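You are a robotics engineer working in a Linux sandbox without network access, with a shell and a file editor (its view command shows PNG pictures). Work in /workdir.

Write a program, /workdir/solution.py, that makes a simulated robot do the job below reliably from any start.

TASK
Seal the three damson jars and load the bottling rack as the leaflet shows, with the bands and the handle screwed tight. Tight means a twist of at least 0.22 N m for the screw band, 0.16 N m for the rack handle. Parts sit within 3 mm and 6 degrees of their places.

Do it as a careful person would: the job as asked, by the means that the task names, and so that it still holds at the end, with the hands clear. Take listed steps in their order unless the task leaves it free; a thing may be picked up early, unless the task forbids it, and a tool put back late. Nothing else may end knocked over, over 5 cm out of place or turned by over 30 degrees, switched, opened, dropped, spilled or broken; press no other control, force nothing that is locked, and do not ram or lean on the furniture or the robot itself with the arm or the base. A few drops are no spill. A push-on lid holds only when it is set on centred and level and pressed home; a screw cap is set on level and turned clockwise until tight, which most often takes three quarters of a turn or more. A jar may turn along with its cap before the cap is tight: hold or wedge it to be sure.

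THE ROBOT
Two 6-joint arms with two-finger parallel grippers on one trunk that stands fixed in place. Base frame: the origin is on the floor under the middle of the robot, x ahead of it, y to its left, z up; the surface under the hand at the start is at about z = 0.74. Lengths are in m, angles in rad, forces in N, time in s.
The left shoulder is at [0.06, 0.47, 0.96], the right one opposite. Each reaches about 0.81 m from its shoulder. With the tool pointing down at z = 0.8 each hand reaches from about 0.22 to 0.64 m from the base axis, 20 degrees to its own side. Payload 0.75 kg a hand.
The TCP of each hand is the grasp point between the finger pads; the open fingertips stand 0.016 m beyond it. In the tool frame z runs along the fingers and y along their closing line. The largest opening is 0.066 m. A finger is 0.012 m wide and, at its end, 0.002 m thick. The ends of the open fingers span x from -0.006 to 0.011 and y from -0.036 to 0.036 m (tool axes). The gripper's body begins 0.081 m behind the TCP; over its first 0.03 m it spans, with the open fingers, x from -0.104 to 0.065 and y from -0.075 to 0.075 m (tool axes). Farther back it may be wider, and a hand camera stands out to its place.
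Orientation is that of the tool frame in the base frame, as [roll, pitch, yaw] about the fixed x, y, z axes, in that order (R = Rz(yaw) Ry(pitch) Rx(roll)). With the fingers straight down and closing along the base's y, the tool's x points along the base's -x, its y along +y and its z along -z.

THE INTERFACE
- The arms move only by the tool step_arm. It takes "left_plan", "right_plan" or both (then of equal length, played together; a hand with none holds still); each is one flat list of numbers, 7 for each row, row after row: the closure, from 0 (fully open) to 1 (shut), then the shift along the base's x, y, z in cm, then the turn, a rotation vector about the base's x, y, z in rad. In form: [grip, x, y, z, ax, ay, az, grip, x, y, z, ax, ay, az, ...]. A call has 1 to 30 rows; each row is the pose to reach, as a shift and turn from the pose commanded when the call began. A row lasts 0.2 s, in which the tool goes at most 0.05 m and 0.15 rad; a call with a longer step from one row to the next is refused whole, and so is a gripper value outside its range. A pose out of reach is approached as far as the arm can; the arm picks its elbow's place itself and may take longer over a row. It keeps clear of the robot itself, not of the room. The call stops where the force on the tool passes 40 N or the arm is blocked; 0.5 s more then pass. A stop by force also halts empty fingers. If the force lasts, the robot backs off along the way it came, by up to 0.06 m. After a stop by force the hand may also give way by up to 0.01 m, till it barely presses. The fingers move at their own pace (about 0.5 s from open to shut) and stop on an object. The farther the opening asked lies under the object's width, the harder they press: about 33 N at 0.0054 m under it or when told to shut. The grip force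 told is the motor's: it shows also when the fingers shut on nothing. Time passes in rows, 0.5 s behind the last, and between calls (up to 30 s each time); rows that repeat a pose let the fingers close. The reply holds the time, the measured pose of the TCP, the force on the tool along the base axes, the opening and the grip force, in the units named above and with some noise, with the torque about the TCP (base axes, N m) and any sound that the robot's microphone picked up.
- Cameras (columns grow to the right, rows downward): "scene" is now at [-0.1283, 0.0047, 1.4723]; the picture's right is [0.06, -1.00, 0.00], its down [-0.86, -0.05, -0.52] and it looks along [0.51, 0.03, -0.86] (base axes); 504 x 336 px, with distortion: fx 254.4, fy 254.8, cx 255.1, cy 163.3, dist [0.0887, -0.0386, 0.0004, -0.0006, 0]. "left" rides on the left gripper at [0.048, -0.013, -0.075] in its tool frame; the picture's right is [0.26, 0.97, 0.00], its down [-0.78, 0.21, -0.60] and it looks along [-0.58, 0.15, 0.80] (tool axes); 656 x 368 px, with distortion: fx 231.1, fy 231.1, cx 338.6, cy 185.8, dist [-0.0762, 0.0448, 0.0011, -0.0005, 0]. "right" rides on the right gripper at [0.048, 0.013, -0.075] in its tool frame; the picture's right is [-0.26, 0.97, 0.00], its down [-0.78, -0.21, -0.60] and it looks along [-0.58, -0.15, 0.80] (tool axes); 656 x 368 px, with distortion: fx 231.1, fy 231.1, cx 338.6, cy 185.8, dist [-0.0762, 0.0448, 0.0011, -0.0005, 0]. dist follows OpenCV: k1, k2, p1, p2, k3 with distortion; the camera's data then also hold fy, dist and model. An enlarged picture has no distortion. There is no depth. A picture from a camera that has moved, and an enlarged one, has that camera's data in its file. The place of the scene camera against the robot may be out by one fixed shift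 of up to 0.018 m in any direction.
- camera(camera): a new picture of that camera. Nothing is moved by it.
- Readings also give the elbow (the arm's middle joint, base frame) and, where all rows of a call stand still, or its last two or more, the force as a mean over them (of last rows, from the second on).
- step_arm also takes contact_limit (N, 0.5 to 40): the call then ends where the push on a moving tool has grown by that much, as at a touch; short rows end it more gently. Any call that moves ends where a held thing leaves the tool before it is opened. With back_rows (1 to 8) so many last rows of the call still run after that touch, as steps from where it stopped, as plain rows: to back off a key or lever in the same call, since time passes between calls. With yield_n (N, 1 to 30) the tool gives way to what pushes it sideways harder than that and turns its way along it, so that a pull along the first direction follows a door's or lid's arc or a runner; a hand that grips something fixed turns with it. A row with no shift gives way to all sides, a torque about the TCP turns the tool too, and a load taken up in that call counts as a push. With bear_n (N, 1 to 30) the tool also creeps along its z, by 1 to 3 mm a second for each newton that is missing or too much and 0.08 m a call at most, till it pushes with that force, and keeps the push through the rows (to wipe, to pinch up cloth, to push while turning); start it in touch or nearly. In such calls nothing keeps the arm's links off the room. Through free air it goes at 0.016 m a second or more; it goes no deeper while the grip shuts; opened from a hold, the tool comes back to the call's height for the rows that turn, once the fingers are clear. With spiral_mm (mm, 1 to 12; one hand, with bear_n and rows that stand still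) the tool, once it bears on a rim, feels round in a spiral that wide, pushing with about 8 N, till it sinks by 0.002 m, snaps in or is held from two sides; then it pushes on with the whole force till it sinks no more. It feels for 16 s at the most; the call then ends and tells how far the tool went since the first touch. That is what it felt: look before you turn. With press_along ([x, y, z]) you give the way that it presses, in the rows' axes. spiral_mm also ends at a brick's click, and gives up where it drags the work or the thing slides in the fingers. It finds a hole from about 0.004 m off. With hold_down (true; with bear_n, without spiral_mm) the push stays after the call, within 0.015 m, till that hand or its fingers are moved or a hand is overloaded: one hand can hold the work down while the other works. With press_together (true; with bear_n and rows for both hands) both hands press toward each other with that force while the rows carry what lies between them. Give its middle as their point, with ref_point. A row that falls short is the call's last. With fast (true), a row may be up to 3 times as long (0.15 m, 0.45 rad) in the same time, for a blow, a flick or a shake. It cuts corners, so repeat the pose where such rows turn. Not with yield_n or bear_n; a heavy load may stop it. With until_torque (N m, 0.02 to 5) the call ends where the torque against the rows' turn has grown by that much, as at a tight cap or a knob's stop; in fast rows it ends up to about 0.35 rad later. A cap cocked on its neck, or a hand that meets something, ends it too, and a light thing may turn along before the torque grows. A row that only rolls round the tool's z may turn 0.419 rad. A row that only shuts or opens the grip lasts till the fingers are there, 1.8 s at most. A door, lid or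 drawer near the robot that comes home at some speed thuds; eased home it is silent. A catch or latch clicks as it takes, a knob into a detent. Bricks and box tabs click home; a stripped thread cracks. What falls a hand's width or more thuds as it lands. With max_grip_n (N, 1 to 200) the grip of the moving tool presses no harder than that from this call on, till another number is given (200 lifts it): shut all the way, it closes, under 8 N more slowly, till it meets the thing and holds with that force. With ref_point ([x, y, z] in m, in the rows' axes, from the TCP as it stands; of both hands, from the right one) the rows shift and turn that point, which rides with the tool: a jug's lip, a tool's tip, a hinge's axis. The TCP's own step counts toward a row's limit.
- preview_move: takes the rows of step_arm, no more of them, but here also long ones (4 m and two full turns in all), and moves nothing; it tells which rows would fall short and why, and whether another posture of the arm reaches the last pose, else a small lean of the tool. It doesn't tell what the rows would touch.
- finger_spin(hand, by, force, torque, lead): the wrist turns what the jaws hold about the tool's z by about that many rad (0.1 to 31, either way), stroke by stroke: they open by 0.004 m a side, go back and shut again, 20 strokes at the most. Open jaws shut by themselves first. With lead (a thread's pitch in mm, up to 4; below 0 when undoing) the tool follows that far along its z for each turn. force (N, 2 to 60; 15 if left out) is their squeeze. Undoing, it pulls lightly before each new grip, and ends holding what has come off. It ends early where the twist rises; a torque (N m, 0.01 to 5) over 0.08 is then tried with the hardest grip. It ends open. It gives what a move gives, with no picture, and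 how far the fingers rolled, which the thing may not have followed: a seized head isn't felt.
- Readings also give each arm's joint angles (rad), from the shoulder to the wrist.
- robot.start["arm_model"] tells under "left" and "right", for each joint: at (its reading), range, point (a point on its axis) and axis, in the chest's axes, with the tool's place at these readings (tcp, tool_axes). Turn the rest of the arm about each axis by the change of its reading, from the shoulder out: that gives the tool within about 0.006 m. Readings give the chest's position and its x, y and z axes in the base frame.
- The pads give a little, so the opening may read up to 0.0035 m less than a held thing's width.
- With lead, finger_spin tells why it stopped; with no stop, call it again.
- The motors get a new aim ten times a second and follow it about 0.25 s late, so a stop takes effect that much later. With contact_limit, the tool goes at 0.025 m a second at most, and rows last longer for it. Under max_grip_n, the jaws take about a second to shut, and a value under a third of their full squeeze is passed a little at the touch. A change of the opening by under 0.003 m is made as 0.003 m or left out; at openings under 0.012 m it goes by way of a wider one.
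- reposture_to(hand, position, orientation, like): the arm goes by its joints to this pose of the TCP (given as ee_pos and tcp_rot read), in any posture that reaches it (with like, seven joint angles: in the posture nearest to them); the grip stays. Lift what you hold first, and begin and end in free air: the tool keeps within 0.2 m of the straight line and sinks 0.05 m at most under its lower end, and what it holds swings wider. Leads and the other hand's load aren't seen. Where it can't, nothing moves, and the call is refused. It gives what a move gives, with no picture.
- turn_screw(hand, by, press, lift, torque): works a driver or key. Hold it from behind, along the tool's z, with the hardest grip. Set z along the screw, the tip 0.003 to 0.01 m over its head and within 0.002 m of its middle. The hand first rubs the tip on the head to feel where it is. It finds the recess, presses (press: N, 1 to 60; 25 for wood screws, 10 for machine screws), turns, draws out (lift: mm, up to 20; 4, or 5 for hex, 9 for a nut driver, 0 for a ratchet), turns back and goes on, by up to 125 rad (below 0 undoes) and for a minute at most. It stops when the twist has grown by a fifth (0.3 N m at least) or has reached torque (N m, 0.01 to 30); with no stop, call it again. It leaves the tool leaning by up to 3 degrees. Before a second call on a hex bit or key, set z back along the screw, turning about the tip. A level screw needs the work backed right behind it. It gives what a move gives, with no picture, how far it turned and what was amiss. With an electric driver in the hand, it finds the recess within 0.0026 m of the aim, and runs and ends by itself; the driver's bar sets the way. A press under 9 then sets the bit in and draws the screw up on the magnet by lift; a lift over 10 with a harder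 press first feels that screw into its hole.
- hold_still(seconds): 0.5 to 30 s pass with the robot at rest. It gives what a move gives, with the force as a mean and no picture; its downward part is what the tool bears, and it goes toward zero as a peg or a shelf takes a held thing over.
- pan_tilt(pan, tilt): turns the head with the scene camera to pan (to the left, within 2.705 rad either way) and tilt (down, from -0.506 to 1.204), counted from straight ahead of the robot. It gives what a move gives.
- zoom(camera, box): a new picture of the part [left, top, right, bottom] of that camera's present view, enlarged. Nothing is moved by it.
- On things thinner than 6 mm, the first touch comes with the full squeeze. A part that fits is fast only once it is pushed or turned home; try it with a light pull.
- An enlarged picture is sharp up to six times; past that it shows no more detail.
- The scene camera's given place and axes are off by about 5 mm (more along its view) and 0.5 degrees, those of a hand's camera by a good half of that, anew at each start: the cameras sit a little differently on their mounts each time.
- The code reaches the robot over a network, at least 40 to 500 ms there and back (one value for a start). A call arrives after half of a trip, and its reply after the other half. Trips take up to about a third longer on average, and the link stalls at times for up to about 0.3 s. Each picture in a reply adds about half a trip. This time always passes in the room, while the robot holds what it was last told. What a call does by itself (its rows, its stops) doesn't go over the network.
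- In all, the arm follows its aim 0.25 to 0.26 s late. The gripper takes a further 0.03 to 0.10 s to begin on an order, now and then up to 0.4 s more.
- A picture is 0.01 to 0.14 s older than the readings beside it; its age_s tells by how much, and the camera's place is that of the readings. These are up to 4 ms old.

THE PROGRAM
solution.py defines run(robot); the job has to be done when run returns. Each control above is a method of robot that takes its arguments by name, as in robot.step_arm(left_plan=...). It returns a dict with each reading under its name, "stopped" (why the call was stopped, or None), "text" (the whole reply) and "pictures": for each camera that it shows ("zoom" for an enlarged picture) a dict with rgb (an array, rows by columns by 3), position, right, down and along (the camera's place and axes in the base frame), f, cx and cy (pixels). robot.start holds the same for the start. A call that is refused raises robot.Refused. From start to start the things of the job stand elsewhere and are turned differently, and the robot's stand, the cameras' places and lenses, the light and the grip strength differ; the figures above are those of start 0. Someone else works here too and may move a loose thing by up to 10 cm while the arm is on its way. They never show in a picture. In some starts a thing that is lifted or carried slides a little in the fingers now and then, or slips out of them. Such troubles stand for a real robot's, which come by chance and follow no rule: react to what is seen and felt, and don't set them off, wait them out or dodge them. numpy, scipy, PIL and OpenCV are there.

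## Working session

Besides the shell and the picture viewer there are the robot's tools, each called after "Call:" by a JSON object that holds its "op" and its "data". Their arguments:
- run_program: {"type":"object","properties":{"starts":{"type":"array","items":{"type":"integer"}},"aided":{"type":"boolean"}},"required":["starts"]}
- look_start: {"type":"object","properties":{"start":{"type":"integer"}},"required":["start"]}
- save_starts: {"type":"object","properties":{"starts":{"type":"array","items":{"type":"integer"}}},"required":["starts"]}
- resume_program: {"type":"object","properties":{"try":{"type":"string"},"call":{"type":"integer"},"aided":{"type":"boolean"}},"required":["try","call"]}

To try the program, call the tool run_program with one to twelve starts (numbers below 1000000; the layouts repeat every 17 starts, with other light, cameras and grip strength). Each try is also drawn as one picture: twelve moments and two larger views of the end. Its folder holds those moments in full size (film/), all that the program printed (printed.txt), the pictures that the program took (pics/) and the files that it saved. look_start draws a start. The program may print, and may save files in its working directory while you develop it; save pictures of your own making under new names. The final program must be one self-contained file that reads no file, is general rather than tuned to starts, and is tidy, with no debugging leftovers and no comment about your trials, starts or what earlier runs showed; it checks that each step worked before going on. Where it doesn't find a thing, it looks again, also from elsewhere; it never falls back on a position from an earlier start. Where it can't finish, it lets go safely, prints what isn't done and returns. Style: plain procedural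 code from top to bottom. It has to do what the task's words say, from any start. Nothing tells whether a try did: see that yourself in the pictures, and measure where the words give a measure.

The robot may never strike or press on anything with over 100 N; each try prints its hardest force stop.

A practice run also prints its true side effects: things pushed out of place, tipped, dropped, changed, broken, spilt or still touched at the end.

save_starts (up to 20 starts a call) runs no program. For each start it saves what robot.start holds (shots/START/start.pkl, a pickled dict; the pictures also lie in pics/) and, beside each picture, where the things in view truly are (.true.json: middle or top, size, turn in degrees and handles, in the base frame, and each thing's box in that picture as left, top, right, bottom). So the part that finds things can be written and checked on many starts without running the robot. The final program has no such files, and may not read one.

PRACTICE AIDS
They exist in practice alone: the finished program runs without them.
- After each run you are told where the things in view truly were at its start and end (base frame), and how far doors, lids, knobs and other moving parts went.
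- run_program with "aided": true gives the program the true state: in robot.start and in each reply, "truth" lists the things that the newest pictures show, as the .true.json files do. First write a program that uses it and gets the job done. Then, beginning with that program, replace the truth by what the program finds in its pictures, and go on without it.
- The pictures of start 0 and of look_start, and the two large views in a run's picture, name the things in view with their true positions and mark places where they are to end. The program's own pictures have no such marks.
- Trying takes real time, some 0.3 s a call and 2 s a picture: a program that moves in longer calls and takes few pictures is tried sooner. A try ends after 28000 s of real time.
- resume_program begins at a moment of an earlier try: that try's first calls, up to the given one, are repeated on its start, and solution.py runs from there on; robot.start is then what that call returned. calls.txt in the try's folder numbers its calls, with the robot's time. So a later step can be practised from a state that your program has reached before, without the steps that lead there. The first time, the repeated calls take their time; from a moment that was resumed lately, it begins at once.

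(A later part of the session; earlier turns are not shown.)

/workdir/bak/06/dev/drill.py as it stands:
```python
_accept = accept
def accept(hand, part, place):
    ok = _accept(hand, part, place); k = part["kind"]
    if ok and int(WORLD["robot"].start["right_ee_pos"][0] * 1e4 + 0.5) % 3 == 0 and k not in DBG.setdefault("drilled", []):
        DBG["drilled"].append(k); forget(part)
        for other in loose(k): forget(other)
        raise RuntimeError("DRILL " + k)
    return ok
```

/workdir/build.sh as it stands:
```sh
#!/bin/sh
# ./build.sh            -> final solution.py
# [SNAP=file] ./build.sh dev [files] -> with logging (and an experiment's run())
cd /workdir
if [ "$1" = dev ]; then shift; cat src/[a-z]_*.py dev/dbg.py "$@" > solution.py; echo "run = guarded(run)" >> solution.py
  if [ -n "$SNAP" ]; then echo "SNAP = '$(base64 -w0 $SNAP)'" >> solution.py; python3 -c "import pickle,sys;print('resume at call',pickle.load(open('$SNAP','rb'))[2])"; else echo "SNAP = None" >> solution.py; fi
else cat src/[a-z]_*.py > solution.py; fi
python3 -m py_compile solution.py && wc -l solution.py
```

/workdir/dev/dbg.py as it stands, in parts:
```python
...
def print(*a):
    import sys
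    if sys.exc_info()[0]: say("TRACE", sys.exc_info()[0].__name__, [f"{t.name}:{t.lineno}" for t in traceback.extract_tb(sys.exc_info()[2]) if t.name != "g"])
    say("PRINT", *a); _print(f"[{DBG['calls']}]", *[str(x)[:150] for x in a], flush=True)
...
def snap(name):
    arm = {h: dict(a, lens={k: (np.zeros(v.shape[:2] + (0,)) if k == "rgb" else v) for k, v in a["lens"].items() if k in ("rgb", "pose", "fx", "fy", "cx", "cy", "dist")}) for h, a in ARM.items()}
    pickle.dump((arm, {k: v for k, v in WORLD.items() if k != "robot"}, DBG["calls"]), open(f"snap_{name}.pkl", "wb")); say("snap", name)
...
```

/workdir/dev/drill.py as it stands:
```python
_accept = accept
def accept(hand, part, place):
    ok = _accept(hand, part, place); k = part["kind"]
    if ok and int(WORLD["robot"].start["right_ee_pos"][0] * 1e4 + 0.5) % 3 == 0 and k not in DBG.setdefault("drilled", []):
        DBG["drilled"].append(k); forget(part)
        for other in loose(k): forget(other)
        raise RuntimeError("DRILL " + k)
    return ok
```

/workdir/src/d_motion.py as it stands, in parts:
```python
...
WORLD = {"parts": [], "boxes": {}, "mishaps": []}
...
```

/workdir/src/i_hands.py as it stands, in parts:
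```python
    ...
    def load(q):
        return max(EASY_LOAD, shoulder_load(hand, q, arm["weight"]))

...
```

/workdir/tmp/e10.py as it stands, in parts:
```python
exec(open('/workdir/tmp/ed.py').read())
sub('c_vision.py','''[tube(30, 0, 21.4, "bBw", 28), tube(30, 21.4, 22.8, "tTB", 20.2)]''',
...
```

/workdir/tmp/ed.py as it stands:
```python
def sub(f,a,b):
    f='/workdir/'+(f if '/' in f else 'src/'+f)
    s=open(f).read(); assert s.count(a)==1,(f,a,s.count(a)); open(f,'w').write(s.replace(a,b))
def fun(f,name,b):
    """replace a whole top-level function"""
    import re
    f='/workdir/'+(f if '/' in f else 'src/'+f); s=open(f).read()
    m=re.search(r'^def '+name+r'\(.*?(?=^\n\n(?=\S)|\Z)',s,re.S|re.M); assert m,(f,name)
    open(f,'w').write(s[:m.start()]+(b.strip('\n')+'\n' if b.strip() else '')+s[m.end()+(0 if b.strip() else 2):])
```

```bash
cd /workdir && python3 - <<'E'
exec(open('/workdir/tmp/ed.py').read())
sub('dev/dbg.py','if k in ("rgb", "pose", "fx"','if k in ("rgb", "mask", "pose", "fx"')
import pickle
K={n:pickle.load(open(f'shots/{n}/start.pkl','rb'))['right_ee_pos'][0] for n in (137,138,139,140,143,144,148,150)}; print(K)
sub('dev/drill.py','int(WORLD["robot"].start["right_ee_pos"][0] * 1e4 + 0.5) % 3 == 0',f'min(abs(WORLD["robot"].start["right_ee_pos"][0] - x) for x in ({K[137]}, {K[140]})) < 0.0004')
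E
cat dev/drill.py; ./build.sh dev dev/drill.py; mkdir -p bak/07 && cp -r src dev bak/07/
```

```text
{137: 0.352, 138: 0.4175, 139: 0.392, 140: 0.3385, 143: 0.3138, 144: 0.3566, 148: 0.3514, 150: 0.3514}
_accept = accept
def accept(hand, part, place):
    ok = _accept(hand, part, place); k = part["kind"]
    if ok and min(abs(WORLD["robot"].start["right_ee_pos"][0] - x) for x in (0.352, 0.3385)) < 0.0004 and k not in DBG.setdefault("drilled", []):
        DBG["drilled"].append(k); forget(part)
        for other in loose(k): forget(other)
        raise RuntimeError("DRILL " + k)
    return ok
2521 solution.py
```

Call:
{"op": "run_program", "data": {"starts": [137,138,139,140,143,144,148,150], "aided": true}}

```text
start 137: the program ran to its end; ended at 2673 s after 1474 calls; force stops 0; side effects: none; picture: runs/038_start137/film.png
truly, at the start (base frame, m): bottling rack middle [0.444, -0.022, 0.757], turned -94.0 degrees; damson jar middle [0.405, 0.176, 0.786], turned -22.0 degrees; rubber ring middle [0.461, -0.271, 0.759], turned -80.0 degrees; glass lid middle [0.365, -0.521, 0.745], turned 113.0 degrees; damson jar middle [0.618, -0.049, 0.786], turned 34.0 degrees; rubber ring middle [0.475, -0.355, 0.759], turned -81.0 degrees; glass lid middle [0.32, -0.217, 0.745], turned 130.0 degrees; damson jar middle [0.504, 0.227, 0.786], turned -133.0 degrees; rubber ring middle [0.491, -0.437, 0.759], turned -77.0 degrees; glass lid middle [0.326, -0.366, 0.745], turned 92.0 degrees; bottling thermometer middle [0.374, -0.378, 0.752], turned -57.0 degrees; screw band middle [0.301, 0.446, 0.751], turned -70.0 degrees; screw band middle [0.374, 0.282, 0.751], turned 77.0 degrees; screw band middle [0.606, 0.241, 0.751], turned 137.0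 degrees; rack handle middle [0.57, -0.43, 0.756], turned 35.0 degrees; ring rest middle [0.475, -0.355, 0.749], turned -80.0 degrees
truly, at the end (base frame, m): bottling rack middle [0.439, -0.026, 0.757], turned -95.0 degrees; damson jar middle [0.505, -0.03, 0.79], turned 55.0 degrees; glass lid middle [0.412, 0.034, 0.836], turned 111.0 degrees; damson jar middle [0.403, -0.079, 0.79], turned -121.0 degrees; glass lid middle [0.403, -0.079, 0.836], turned -162.0 degrees; damson jar middle [0.412, 0.035, 0.79], turned 33.0 degrees; glass lid middle [0.506, -0.03, 0.836], turned -162.0 degrees; bottling thermometer middle [0.44, -0.025, 0.859], turned 123.0 degrees; screw band middle [0.412, 0.035, 0.831], turned 86.0 degrees; screw band middle [0.505, -0.03, 0.831], turned 30.0 degrees; screw band middle [0.403, -0.079, 0.831], turned 142.0 degrees; rack handle middle [0.439, -0.026, 0.828], turned 110.0 degrees; ring rest middle [0.475, -0.355, 0.749], turned -80.0 degrees; peg block middle [0.575, -0.287, 0.775], turned -80.0 degrees
[102] Trying again: the jar is not where it was.
[155] Trying again: DRILL jar.
[195] Trying again: the jar is not where it was.
[247] Trying again: the jar is not seen in its place.
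[287] Trying again: the jar is not where it was.
[366] Trying again: DRILL ring.
[490] Trying again: DRILL lid.
[597] Trying again: the lid does not sit right.
[641] Trying again: DRILL band.
[956] Trying again: no band is found.
[1238] Trying again: DRILL handle.
[1454] Trying again: DRILL thermometer.
[1474] done jjjrrrlllBBBHt t 2673.2 real 2825 cpu 283 pictures 234

start 138: the program ran to its end; ended at 472 s after 325 calls; force stops 0; side effects: none; picture: runs/038_start138/film.png
truly, at the start (base frame, m): bottling rack middle [0.42, 0.093, 0.757], turned 69.0 degrees; damson jar middle [0.42, 0.501, 0.786], turned -88.0 degrees; rubber ring middle [0.498, -0.141, 0.759], turned -90.0 degrees; glass lid middle [0.403, -0.407, 0.745], turned -18.0 degrees; damson jar middle [0.613, 0.006, 0.786], turned 137.0 degrees; rubber ring middle [0.498, -0.226, 0.759], turned -90.0 degrees; glass lid middle [0.356, -0.185, 0.745], turned 112.0 degrees; damson jar middle [0.402, 0.323, 0.786], turned 2.0 degrees; rubber ring middle [0.498, -0.311, 0.759], turned -90.0 degrees; glass lid middle [0.69, -0.333, 0.745], turned 59.0 degrees; bottling thermometer middle [0.403, -0.117, 0.789], turned 177.0 degrees; screw band middle [0.326, 0.439, 0.751], turned -93.0 degrees; screw band middle [0.669, 0.386, 0.751], turned -111.0 degrees; screw band middle [0.542, 0.313, 0.751], turned -23.0 degrees; rack handle middle [0.431, -0.152, 0.756], turned -28.0 degrees; ring rest middle [0.498, -0.226, 0.749], turned -90.0 degrees
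truly, at the end (base frame, m): bottling rack middle [0.42, 0.093, 0.757], turned 69.0 degrees; damson jar middle [0.359, 0.116, 0.79], turned -132.0 degrees; rubber ring middle [0.498, -0.141, 0.759], turned -90.0 degrees; glass lid middle [0.403, -0.407, 0.745], turned -18.0 degrees; damson jar middle [0.667, -0.012, 0.786], turned 138.0 degrees; rubber ring middle [0.498, -0.226, 0.759], turned -90.0 degrees; glass lid middle [0.356, -0.185, 0.745], turned 112.0 degrees; damson jar middle [0.471, 0.134, 0.79], turned 32.0 degrees; rubber ring middle [0.498, -0.311, 0.759], turned -90.0 degrees; glass lid middle [0.69, -0.333, 0.745], turned 59.0 degrees; bottling thermometer middle [0.403, -0.117, 0.789], turned 177.0 degrees; screw band middle [0.326, 0.439, 0.751], turned -93.0 degrees; screw band middle [0.669, 0.386, 0.751], turned -111.0 degrees; screw band middle [0.542, 0.313, 0.751], turned -23.0 degrees; rack handle middle [0.431, -0.152, 0.756], turned -28.0 degrees; ring rest middle [0.498, -0.226, 0.749], turned -90.0 degrees
[103] Trying again: the jar is not where it was.
[179] Trying again: the jar cannot be reached.
[197] Trying again: the jar cannot be reached.
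[213] Trying again: the jar cannot be reached.
[229] Trying again: the jar cannot be reached.
[245] Trying again: the jar cannot be reached.
[261] Trying again: the jar cannot be reached.
[277] Trying again: the jar cannot be reached.
[293] Trying again: the jar cannot be reached.
[309] Trying again: the jar cannot be reached.
[325] Giving up: the jar cannot be reached. Not done: jar, ring, lid, band, handle, thermometer.
[325] done jj t None real 554 cpu 150 pictures 44

start 139: the program ran to its end; ended at 546 s after 225 calls; force stops 0; side effects: jar seal3 is still touched; picture: runs/038_start139/film.png
truly, at the start (base frame, m): bottling rack middle [0.497, 0.093, 0.757], turned -91.0 degrees; damson jar middle [0.426, 0.261, 0.786], turned 64.0 degrees; rubber ring middle [0.499, -0.113, 0.759], turned -81.0 degrees; glass lid middle [0.414, -0.112, 0.745], turned -163.0 degrees; damson jar middle [0.616, 0.269, 0.786], turned 88.0 degrees; rubber ring middle [0.513, -0.197, 0.759], turned -81.0 degrees; glass lid middle [0.372, -0.206, 0.745], turned 165.0 degrees; damson jar middle [0.541, 0.559, 0.786], turned -156.0 degrees; rubber ring middle [0.525, -0.283, 0.759], turned -86.0 degrees; glass lid middle [0.359, -0.293, 0.745], turned -27.0 degrees; bottling thermometer middle [0.556, 0.085, 0.793], turned -138.0 degrees; screw band middle [0.394, 0.515, 0.751], turned 92.0 degrees; screw band middle [0.695, 0.484, 0.751], turned 11.0 degrees; screw band middle [0.373, 0.393, 0.751], turned -65.0 degrees; rack handle middle [0.438, -0.334, 0.756], turned 19.0 degrees; ring rest middle [0.513, -0.197, 0.749], turned -81.0 degrees
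truly, at the end (base frame, m): bottling rack middle [0.497, 0.093, 0.757], turned -91.0 degrees; damson jar middle [0.465, 0.149, 0.79], turned 64.0 degrees; rubber ring middle [0.499, -0.113, 0.759], turned -81.0 degrees; glass lid middle [0.414, -0.112, 0.745], turned -163.0 degrees; damson jar middle [0.563, 0.091, 0.79], turned 69.0 degrees; rubber ring middle [0.513, -0.197, 0.759], turned -81.0 degrees; glass lid middle [0.372, -0.206, 0.745], turned 165.0 degrees; damson jar middle [0.463, 0.036, 0.79], turned -172.0 degrees; rubber ring middle [0.429, -0.009, 1.432], turned 2.0 degrees; glass lid middle [0.359, -0.293, 0.745], turned -27.0 degrees; bottling thermometer middle [0.494, 0.402, 0.752], turned 129.0 degrees; screw band middle [0.394, 0.515, 0.751], turned 92.0 degrees; screw band middle [0.695, 0.484, 0.751], turned 11.0 degrees; screw band middle [0.373, 0.393, 0.751], turned -65.0 degrees; rack handle middle [0.438, -0.334, 0.756], turned 19.0 degrees
[211] Trying again: the jar is not where it was.
[212] Trying again: the right hand has no room there.
[213] Trying again: the right hand has no room there.
[214] Trying again: the right hand has no room there.
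[215] Trying again: the right hand has no room there.
[216] Trying again: the right hand has no room there.
[217] Trying again: the right hand has no room there.
[218] Trying again: the right hand has no room there.
[219] Trying again: the right hand has no room there.
[220] Trying again: the right hand has no room there.
[221] Giving up: the right hand has no room there. Not done: ring, lid, band, handle, thermometer.
[222] While clearing up: the right hand has no room there.
[223] While clearing up: the right hand has no room there.
[224] While clearing up: the right hand has no room there.
[225] While clearing up: the right hand has no room there.
[225] done jjj t 545.8 real 537 cpu 87 pictures 43

start 140: the program ran to its end; ended at 2120 s after 1092 calls; force stops 0; side effects: none; picture: runs/038_start140/film.png
truly, at the start (base frame, m): bottling rack middle [0.309, 0.125, 0.757], turned -89.0 degrees; damson jar middle [0.234, 0.395, 0.786], turned -18.0 degrees; rubber ring middle [0.357, -0.051, 0.759], turned -92.0 degrees; glass lid middle [0.467, 0.032, 0.745], turned -79.0 degrees; damson jar middle [0.535, 0.279, 0.786], turned -166.0 degrees; rubber ring middle [0.354, -0.136, 0.759], turned -92.0 degrees; glass lid middle [0.26, -0.182, 0.745], turned 77.0 degrees; damson jar middle [0.502, 0.438, 0.786], turned 82.0 degrees; rubber ring middle [0.351, -0.221, 0.759], turned -92.0 degrees; glass lid middle [0.342, -0.349, 0.745], turned 8.0 degrees; bottling thermometer middle [0.513, 0.081, 0.753], turned 36.0 degrees; screw band middle [0.423, 0.336, 0.751], turned 137.0 degrees; screw band middle [0.357, 0.501, 0.751], turned -81.0 degrees; screw band middle [0.315, 0.623, 0.751], turned 89.0 degrees; rack handle middle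 [0.325, -0.165, 0.764], turned 34.0 degrees; ring rest middle [0.354, -0.136, 0.749], turned -92.0 degrees
truly, at the end (base frame, m): bottling rack middle [0.308, 0.127, 0.757], turned -90.0 degrees; damson jar middle [0.276, 0.185, 0.79], turned 131.0 degrees; rubber ring middle [0.375, 0.127, 0.829], turned 97.0 degrees; glass lid middle [0.275, 0.185, 0.836], turned 53.0 degrees; damson jar middle [0.375, 0.127, 0.79], turned -7.0 degrees; glass lid middle [0.276, 0.069, 0.836], turned 169.0 degrees; damson jar middle [0.276, 0.069, 0.79], turned -166.0 degrees; glass lid middle [0.375, 0.127, 0.836], turned -33.0 degrees; bottling thermometer middle [0.308, 0.128, 0.859], turned -21.0 degrees; screw band middle [0.375, 0.127, 0.831], turned 178.0 degrees; screw band middle [0.276, 0.185, 0.831], turned 24.0 degrees; screw band middle [0.276, 0.069, 0.831], turned 166.0 degrees; rack handle middle [0.308, 0.127, 0.828], turned 127.0 degrees
[136] Trying again: DRILL jar.
[167] Trying again: the jar is not where it was.
[280] Trying again: DRILL ring.
[413] Trying again: DRILL lid.
[537] Trying again: DRILL band.
[893] Trying again: DRILL handle.
[1072] Trying again: DRILL thermometer.
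[1092] done jjjrrrlllBBBHt t 2119.5 real 2515 cpu 249 pictures 179

start 143: the program ran to its end; ended at 1756 s after 909 calls; force stops 0; side effects: none; picture: runs/038_start143/film.png
truly, at the start (base frame, m): bottling rack middle [0.444, 0.119, 0.757], turned 91.0 degrees; damson jar middle [0.615, 0.222, 0.786], turned 53.0 degrees; rubber ring middle [0.43, -0.049, 0.759], turned -87.0 degrees; glass lid middle [0.292, -0.106, 0.745], turned 147.0 degrees; damson jar middle [0.453, 0.567, 0.786], turned -3.0 degrees; rubber ring middle [0.435, -0.134, 0.759], turned -87.0 degrees; glass lid middle [0.434, -0.368, 0.745], turned -85.0 degrees; damson jar middle [0.482, 0.44, 0.786], turned 81.0 degrees; rubber ring middle [0.44, -0.219, 0.759], turned -87.0 degrees; glass lid middle [0.65, -0.284, 0.745], turned -12.0 degrees; bottling thermometer middle [0.558, -0.072, 0.762], turned 142.0 degrees; screw band middle [0.397, 0.482, 0.751], turned 173.0 degrees; screw band middle [0.312, 0.296, 0.751], turned 19.0 degrees; screw band middle [0.595, 0.478, 0.751], turned -83.0 degrees; rack handle middle [0.653, -0.113, 0.756], turned 25.0 degrees; ring rest middle [0.435, -0.134, 0.749], turned -87.0 degrees
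truly, at the end (base frame, m): bottling rack middle [0.44, 0.122, 0.757], turned 90.0 degrees; damson jar middle [0.472, 0.065, 0.79], turned -144.0 degrees; rubber ring middle [0.472, 0.179, 0.829], turned 111.0 degrees; glass lid middle [0.473, 0.178, 0.836], turned -2.0 degrees; damson jar middle [0.375, 0.124, 0.79], turned 109.0 degrees; rubber ring middle [0.375, 0.124, 0.829], turned -157.0 degrees; glass lid middle [0.472, 0.064, 0.836], turned -130.0 degrees; damson jar middle [0.473, 0.179, 0.79], turned 175.0 degrees; rubber ring middle [0.472, 0.065, 0.829], turned -153.0 degrees; glass lid middle [0.376, 0.124, 0.836], turned -178.0 degrees; bottling thermometer middle [0.44, 0.123, 0.859], turned 172.0 degrees; screw band middle [0.473, 0.179, 0.831], turned 155.0 degrees; screw band middle [0.375, 0.124, 0.831], turned 91.0 degrees; screw band middle [0.472, 0.065, 0.831], turned -43.0 degrees; rack handle middle [0.44, 0.122, 0.828], turned -71.0 degrees
[909] done jjjHBBBlllrrrt t 1755.8 real 2160 cpu 165 pictures 139

start 144: the program ran to its end; ended at 1960 s after 984 calls; force stops 0; side effects: none; picture: runs/038_start144/film.png
truly, at the start (base frame, m): bottling rack middle [0.373, -0.029, 0.757], turned -96.0 degrees; damson jar middle [0.578, 0.202, 0.786], turned 71.0 degrees; rubber ring middle [0.509, -0.22, 0.759], turned -90.0 degrees; glass lid middle [0.386, -0.336, 0.745], turned 178.0 degrees; damson jar middle [0.371, 0.208, 0.786], turned -15.0 degrees; rubber ring middle [0.509, -0.305, 0.759], turned -90.0 degrees; glass lid middle [0.284, -0.206, 0.745], turned -162.0 degrees; damson jar middle [0.644, 0.058, 0.786], turned 86.0 degrees; rubber ring middle [0.51, -0.39, 0.759], turned -90.0 degrees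; glass lid middle [0.704, -0.369, 0.745], turned -108.0 degrees; bottling thermometer middle [0.382, -0.315, 0.758], turned 20.0 degrees; screw band middle [0.337, 0.332, 0.751], turned 166.0 degrees; screw band middle [0.516, 0.328, 0.751], turned -114.0 degrees; screw band middle [0.48, 0.23, 0.751], turned -50.0 degrees; rack handle middle [0.536, 0.087, 0.756], turned -109.0 degrees; ring rest middle [0.509, -0.305, 0.749], turned -90.0 degrees
truly, at the end (base frame, m): bottling rack middle [0.37, -0.032, 0.757], turned -96.0 degrees; damson jar middle [0.331, -0.085, 0.79], turned -172.0 degrees; rubber ring middle [0.435, -0.038, 0.829], turned 73.0 degrees; glass lid middle [0.343, 0.028, 0.836], turned -60.0 degrees; damson jar middle [0.343, 0.028, 0.79], turned 119.0 degrees; glass lid middle [0.331, -0.084, 0.836], turned 28.0 degrees; damson jar middle [0.435, -0.039, 0.79], turned -125.0 degrees; glass lid middle [0.435, -0.038, 0.836], turned 99.0 degrees; bottling thermometer middle [0.369, -0.032, 0.859], turned -129.0 degrees; screw band middle [0.331, -0.085, 0.831], turned 97.0 degrees; screw band middle [0.435, -0.039, 0.831], turned -153.0 degrees; screw band middle [0.343, 0.028, 0.831], turned -43.0 degrees; rack handle middle [0.37, -0.032, 0.828], turned 165.0 degrees; ring rest middle [0.509, -0.305, 0.749], turned -90.0 degrees
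[984] done jjjHBBBlllrrrt t 1959.6 real 2267 cpu 194 pictures 147

start 148: the program ran to its end; ended at 2510 s after 1288 calls; force stops 0; side effects: none; picture: runs/038_start148/film.png
truly, at the start (base frame, m): bottling rack middle [0.341, -0.078, 0.757], turned -91.0 degrees; damson jar middle [0.23, 0.104, 0.786], turned 105.0 degrees; rubber ring middle [0.395, -0.267, 0.759], turned -90.0 degrees; glass lid middle [0.284, -0.242, 0.745], turned 9.0 degrees; damson jar middle [0.24, 0.254, 0.786], turned -120.0 degrees; rubber ring middle [0.393, -0.352, 0.76], turned -88.0 degrees; glass lid middle [0.286, -0.34, 0.745], turned 135.0 degrees; damson jar middle [0.425, 0.352, 0.786], turned 40.0 degrees; rubber ring middle [0.394, -0.437, 0.759], turned -90.0 degrees; glass lid middle [0.233, -0.515, 0.745], turned -170.0 degrees; bottling thermometer middle [0.444, -0.354, 0.762], turned -98.0 degrees; screw band middle [0.527, 0.115, 0.751], turned 43.0 degrees; screw band middle [0.327, 0.397, 0.751], turned -103.0 degrees; screw band middle [0.514, -0.049, 0.751], turned -78.0 degrees; rack handle middle [0.347, -0.365, 0.768], turned -108.0 degrees; ring rest middle [0.394, -0.352, 0.749], turned -90.0 degrees
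truly, at the end (base frame, m): bottling rack middle [0.339, -0.082, 0.757], turned -92.0 degrees; damson jar middle [0.304, -0.136, 0.79], turned 151.0 degrees; rubber ring middle [0.303, -0.136, 0.829], turned 44.0 degrees; glass lid middle [0.309, -0.024, 0.836], turned -144.0 degrees; damson jar middle [0.308, -0.024, 0.79], turned -32.0 degrees; rubber ring middle [0.404, -0.083, 0.829], turned 103.0 degrees; glass lid middle [0.304, -0.136, 0.836], turned -18.0 degrees; damson jar middle [0.404, -0.083, 0.79], turned 82.0 degrees; glass lid middle [0.404, -0.083, 0.836], turned 171.0 degrees; bottling thermometer middle [0.338, -0.082, 0.859], turned 21.0 degrees; screw band middle [0.404, -0.083, 0.831], turned 47.0 degrees; screw band middle [0.308, -0.024, 0.831], turned 158.0 degrees; screw band middle [0.304, -0.136, 0.831], turned -10.0 degrees; rack handle middle [0.339, -0.082, 0.828], turned -9.0 degrees; ring rest middle [0.394, -0.352, 0.749], turned -91.0 degrees; peg block middle [0.52, -0.328, 0.775], turned -93.0 degrees
[158] Trying again: the jar is not where it was.
[432] Trying again: the jar does not go into its place.
[622] Trying again: the right arm was stopped: out of reach.
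[1288] done jjHBBBlllrrrtj t 2510.0 real 2812 cpu 263 pictures 177

start 150: the program ran to its end; ended at 2167 s after 1170 calls; force stops 0; side effects: none; picture: runs/038_start150/film.png
truly, at the start (base frame, m): bottling rack middle [0.466, 0.039, 0.757], turned -83.0 degrees; damson jar middle [0.312, 0.31, 0.786], turned -163.0 degrees; rubber ring middle [0.511, -0.185, 0.767], turned -85.0 degrees; glass lid middle [0.322, -0.19, 0.745], turned -115.0 degrees; damson jar middle [0.632, 0.32, 0.786], turned 24.0 degrees; rubber ring middle [0.462, -0.274, 0.759], turned -93.0 degrees; glass lid middle [0.575, -0.37, 0.745], turned 40.0 degrees; damson jar middle [0.462, 0.231, 0.786], turned 89.0 degrees; rubber ring middle [0.458, -0.359, 0.759], turned -93.0 degrees; glass lid middle [0.337, -0.322, 0.745], turned -119.0 degrees; bottling thermometer middle [0.533, -0.189, 0.789], turned 29.0 degrees; screw band middle [0.504, 0.53, 0.751], turned -128.0 degrees; screw band middle [0.398, 0.427, 0.751], turned -173.0 degrees; screw band middle [0.648, 0.063, 0.751], turned 153.0 degrees; rack handle middle [0.316, -0.296, 0.756], turned -69.0 degrees; ring rest middle [0.462, -0.274, 0.749], turned -93.0 degrees
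truly, at the end (base frame, m): bottling rack middle [0.466, 0.039, 0.757], turned -83.0 degrees; damson jar middle [0.439, -0.023, 0.79], turned -86.0 degrees; glass lid middle [0.532, 0.046, 0.836], turned 4.0 degrees; damson jar middle [0.532, 0.045, 0.79], turned -19.0 degrees; glass lid middle [0.439, -0.023, 0.836], turned -109.0 degrees; damson jar middle [0.427, 0.091, 0.79], turned -136.0 degrees; glass lid middle [0.427, 0.092, 0.836], turned -12.0 degrees; bottling thermometer middle [0.534, -0.188, 0.789], turned 28.0 degrees; screw band middle [0.427, 0.091, 0.831], turned -101.0 degrees; screw band middle [0.439, -0.023, 0.831], turned 88.0 degrees; screw band middle [0.422, 0.042, 0.773], turned 166.0 degrees; rack handle middle [0.316, -0.294, 0.756], turned -62.0 degrees; ring rest middle [0.462, -0.274, 0.749], turned -93.0 degrees
[442] Trying again: the band is not seen in its place.
[712] Trying again: no band is found.
[765] Trying again: no band is found.
[811] Trying again: no band is found.
[857] Trying again: no band is found.
[909] Trying again: no band is found.
[961] Trying again: no band is found.
[1013] Trying again: no band is found.
[1065] Trying again: no band is found.
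[1117] Trying again: no band is found.
[1169] Giving up: no band is found. Not done: band, handle, thermometer.
[1170] done jjjBBlllrrr t 2167.2 real 2101 cpu 198 pictures 242
```

```bash
cd /workdir; cat > tmp/dl.sh <<'E'
# dl.sh RUN from to [exclude regex]
awk -F'[][]' -v a=$2 -v b=$3 '$2>=a && $2<=b' runs/*start$1/debug.txt | grep -v "twist\|snap${4:+\\|$4}" | sed 's/  */ /g' | cut -c1-170
E
sh tmp/dl.sh 150 405 450; echo; sh tmp/dl.sh 139 196 212
```

```text
[411] settled 1.1 [-0.2 -0.3 -0. ]
[411] over [ 0.5 -0.8 22. ]
[412] over [-1. -0. 13.8]
[413] over [-1.8 0.2 10.2]
[414] over [ 1.7 -2.2 9.8]
[415] over [ 3.5 -2.7 7.5]
[416] over [ 3.5 -1.4 7. ]
[417] over [ 2.8 -1.3 6.9]
[418] over [ 3.4 -3.3 6.7]
[419] over [ 3.3 -2.1 6.9]
[420] over [ 1.6 -1.6 5.3]
[421] over [ 3.2 -3.5 4.7]
[424] fit v69 band good 0.50 n 172 motion [ 1.5 -5.4 -4.6 -21.4 23.3 0.5] at [464.9 41.8 885.6]
[424] fit v69 band good 0.48 n 158 motion [ 3.9 -4.3 -6.8 -15.7 39.1 6.4] at [466.9 44.5 882.5]
[424] fit v69 band good 0.49 n 173 motion [ 1.1 -4.1 -5.8 121.6 64.1 -3.9] at [464.8 41.8 885.6]
[424] fit v69 band good 0.48 n 156 motion [ 4.7 -5.3 -6.1 -152.1 -2.2 11.3] at [467.2 45.2 882.5]
[424] fit v69 band good 0.38 n 234 motion [ 1.5 3.6 1.5 0.5 -79.8 24.8] at [465.6 48.2 894.2]
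[424] fit v69 band good 0.26 n 219 motion [-6.4 -1.4 2.2 1.3 -3.3 -2.3] at [455.7 50.8 890.4]
[424] fit v69 band good 0.27 n 250 motion [ 3.5 2. -0.9 46.3 -37.3 23.9] at [467.8 45.6 893.3]
[424] fit v69 rack good 0.97 n 58 motion [-0.1 -0.3 0.5 0.2 0.3 0. ] at [457.9 39.2 757.5]
[424] fit v69 lid good 0.86 n 157 motion [-0.5 1.5 0.6 -7.7 -3.6 -0. ] at [522.9 50. 836.5]
[434] settled 0.8 [ 0.1 -0.4 0.7]
[434] over [ 2.1 -0.8 22.7]
[435] over [-0.2 0.2 12.2]
[436] over [-0.7 -0. 8.5]
[437] over [ 1.1 -1.1 1.9]
[438] fit v70 band good 0.44 n 256 motion [ -0.1 0.8 0.2 4.8 -11.4 0.3] at [524.6 49.1 839.7]
[438] fit v70 band good 0.40 n 233 motion [ 2.8 0.8 -0.2 -21.7 -20.6 -1.8] at [526.9 51.4 837.7]
[438] fit v70 band good 0.41 n 260 motion [ -1.5 2.7 -0.9 101.1 50.2 -2.9] at [523.7 49. 840.6]
[438] fit v70 band good 0.45 n 186 motion [ -2.9 -3.4 -0.3 -115. -33.4 -0.5] at [520.6 49.8 836.3]
[438] fit v70 band good 0.34 n 296 motion [ -0.6 10.4 4.6 21.2 -106.2 34.7] at [524.9 54.9 848.4]
[438] fit v70 band good 0.27 n 205 motion [ 0.1 -2.4 -2.2 -104.1 -31.3 -1.6] at [522.9 53.4 833.5]
[438] fit v70 band good 0.33 n 264 motion [ 1.8 9.3 1.3 63.3 -56.2 34.7] at [527.6 52.5 847.7]
[442] fit v71 rack good 1.00 n 42 motion [ 0.3 -0.8 0.2 -0.1 0. 0. ] at [458.2 38.5 757.2]
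[442] fit v71 band good 0.15 n 189 motion [ 5.5 -3.8 -0.3 234.4 41.5 1.1] at [529.3 43.9 836.4]
[442] fit v71 band good 0.22 n 154 motion [ 2.1 -3. -1.6 -12.7 -42.5 -5.5] at [530.2 34.2 830.2]
[442] TRACE RuntimeError ['load:2344', 'make_move:2317', 'put_in:2153', 'accept:2514', 'accept:2127', 'sits:2097']
[442] PRINT Trying again: the band is not seen in its place.
[443] SURVEY True

[197] fit v39 rack good 0.84 n 466 motion [-0. 0. 0.9 -0.8 -1.4 -2.1] at [494.4 92.1 757.9]
[197] fit v39 jar good 0.45 n 578 motion [ 0.5 -1.9 0.1 -2.9 4.3 0. ] at [463.2 148.3 790.9]
[197] SITS True jar [ 0.3 -2.1 0.1] tilt 0.3 jar:[465, 149, 790] y64 t0 
[197] PLAN ring [522, -286, 759] tilt 0 err [0.0, -1.4, 0.2] t0 right lean 55 w 0.005 -> 2
[201] fit v40 ring good 0.98 n 330 motion [-1.3 1.9 1.5 -8.1 1.8 0.7] at [ 521.2 -283.6 760.7]
[203] fit v41 ring good 0.98 n 368 motion [-0.2 0. -0. 1.2 -3.5 -0.3] at [ 521. -283.6 760.7]
[207] gripped ring [521, -284, 761] tilt 0 err [-1.5, 2.5, 0.7] t0 width 0.0043 force 13.8 off [ 0.1 -0.2 0.7] moved [-0.1 -0. 0.3]
[211] fit v42 ring good 0.92 n 124 motion [ 1.1 -0.1 -0.4 -2.6 3.7 0.2] at [523.1 111.9 873.6]
[211] fit v42 rack good 0.00 n 0 motion [-0.4 7.6 -0.5 0. 0. 0. ] at [494.1 99.7 756.5]
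[211] fit v42 jar good 0.32 n 468 motion [ 5.2 0.5 -0.3 0. 0.1 0. ] at [565.8 91.2 790.6]
[211] TRACE RuntimeError ['load:2344', 'make_move:2317', 'put_in:2142', 'look_over:2034']
[211] PRINT Trying again: the jar is not where it was.
[212] TRACE RuntimeError ['load:2339', 'take_stock:2324', 'empty_hands:2303', 'put_down:1951', 'stance:1795']
[212] PRINT Trying again: the right hand has no room there.
```

```bash
cd /workdir && ls && wc -l src/*.py dev/*.py
```

```text
__pycache__
bak
build.sh
dev
pics
runs
shots
solution.py
src
start0
tmp
   181 src/a_core.py
   298 src/c_vision.py
   182 src/d_motion.py
   155 src/e_space.py
   197 src/f_look.py
    61 src/g_cups.py
   381 src/g_find.py
   268 src/h_plan.py
   275 src/i_hands.py
   292 src/j_steps.py
    86 src/k_main.py
    14 dev/data.py
   135 dev/dbg.py
     8 dev/drill.py
    18 dev/e0.py
    45 dev/fit0.py
    53 dev/kin.py
     4 dev/resume.py
    34 dev/t1.py
    18 dev/t10.py
    25 dev/t11.py
    34 dev/t2.py
    43 dev/t3.py
    28 dev/t4.py
    76 dev/t5.py
    12 dev/t6.py
    13 dev/t7.py
    17 dev/t8.py
     6 dev/t9.py
    37 dev/vis.py
    38 dev/x.py
  3034 total
```

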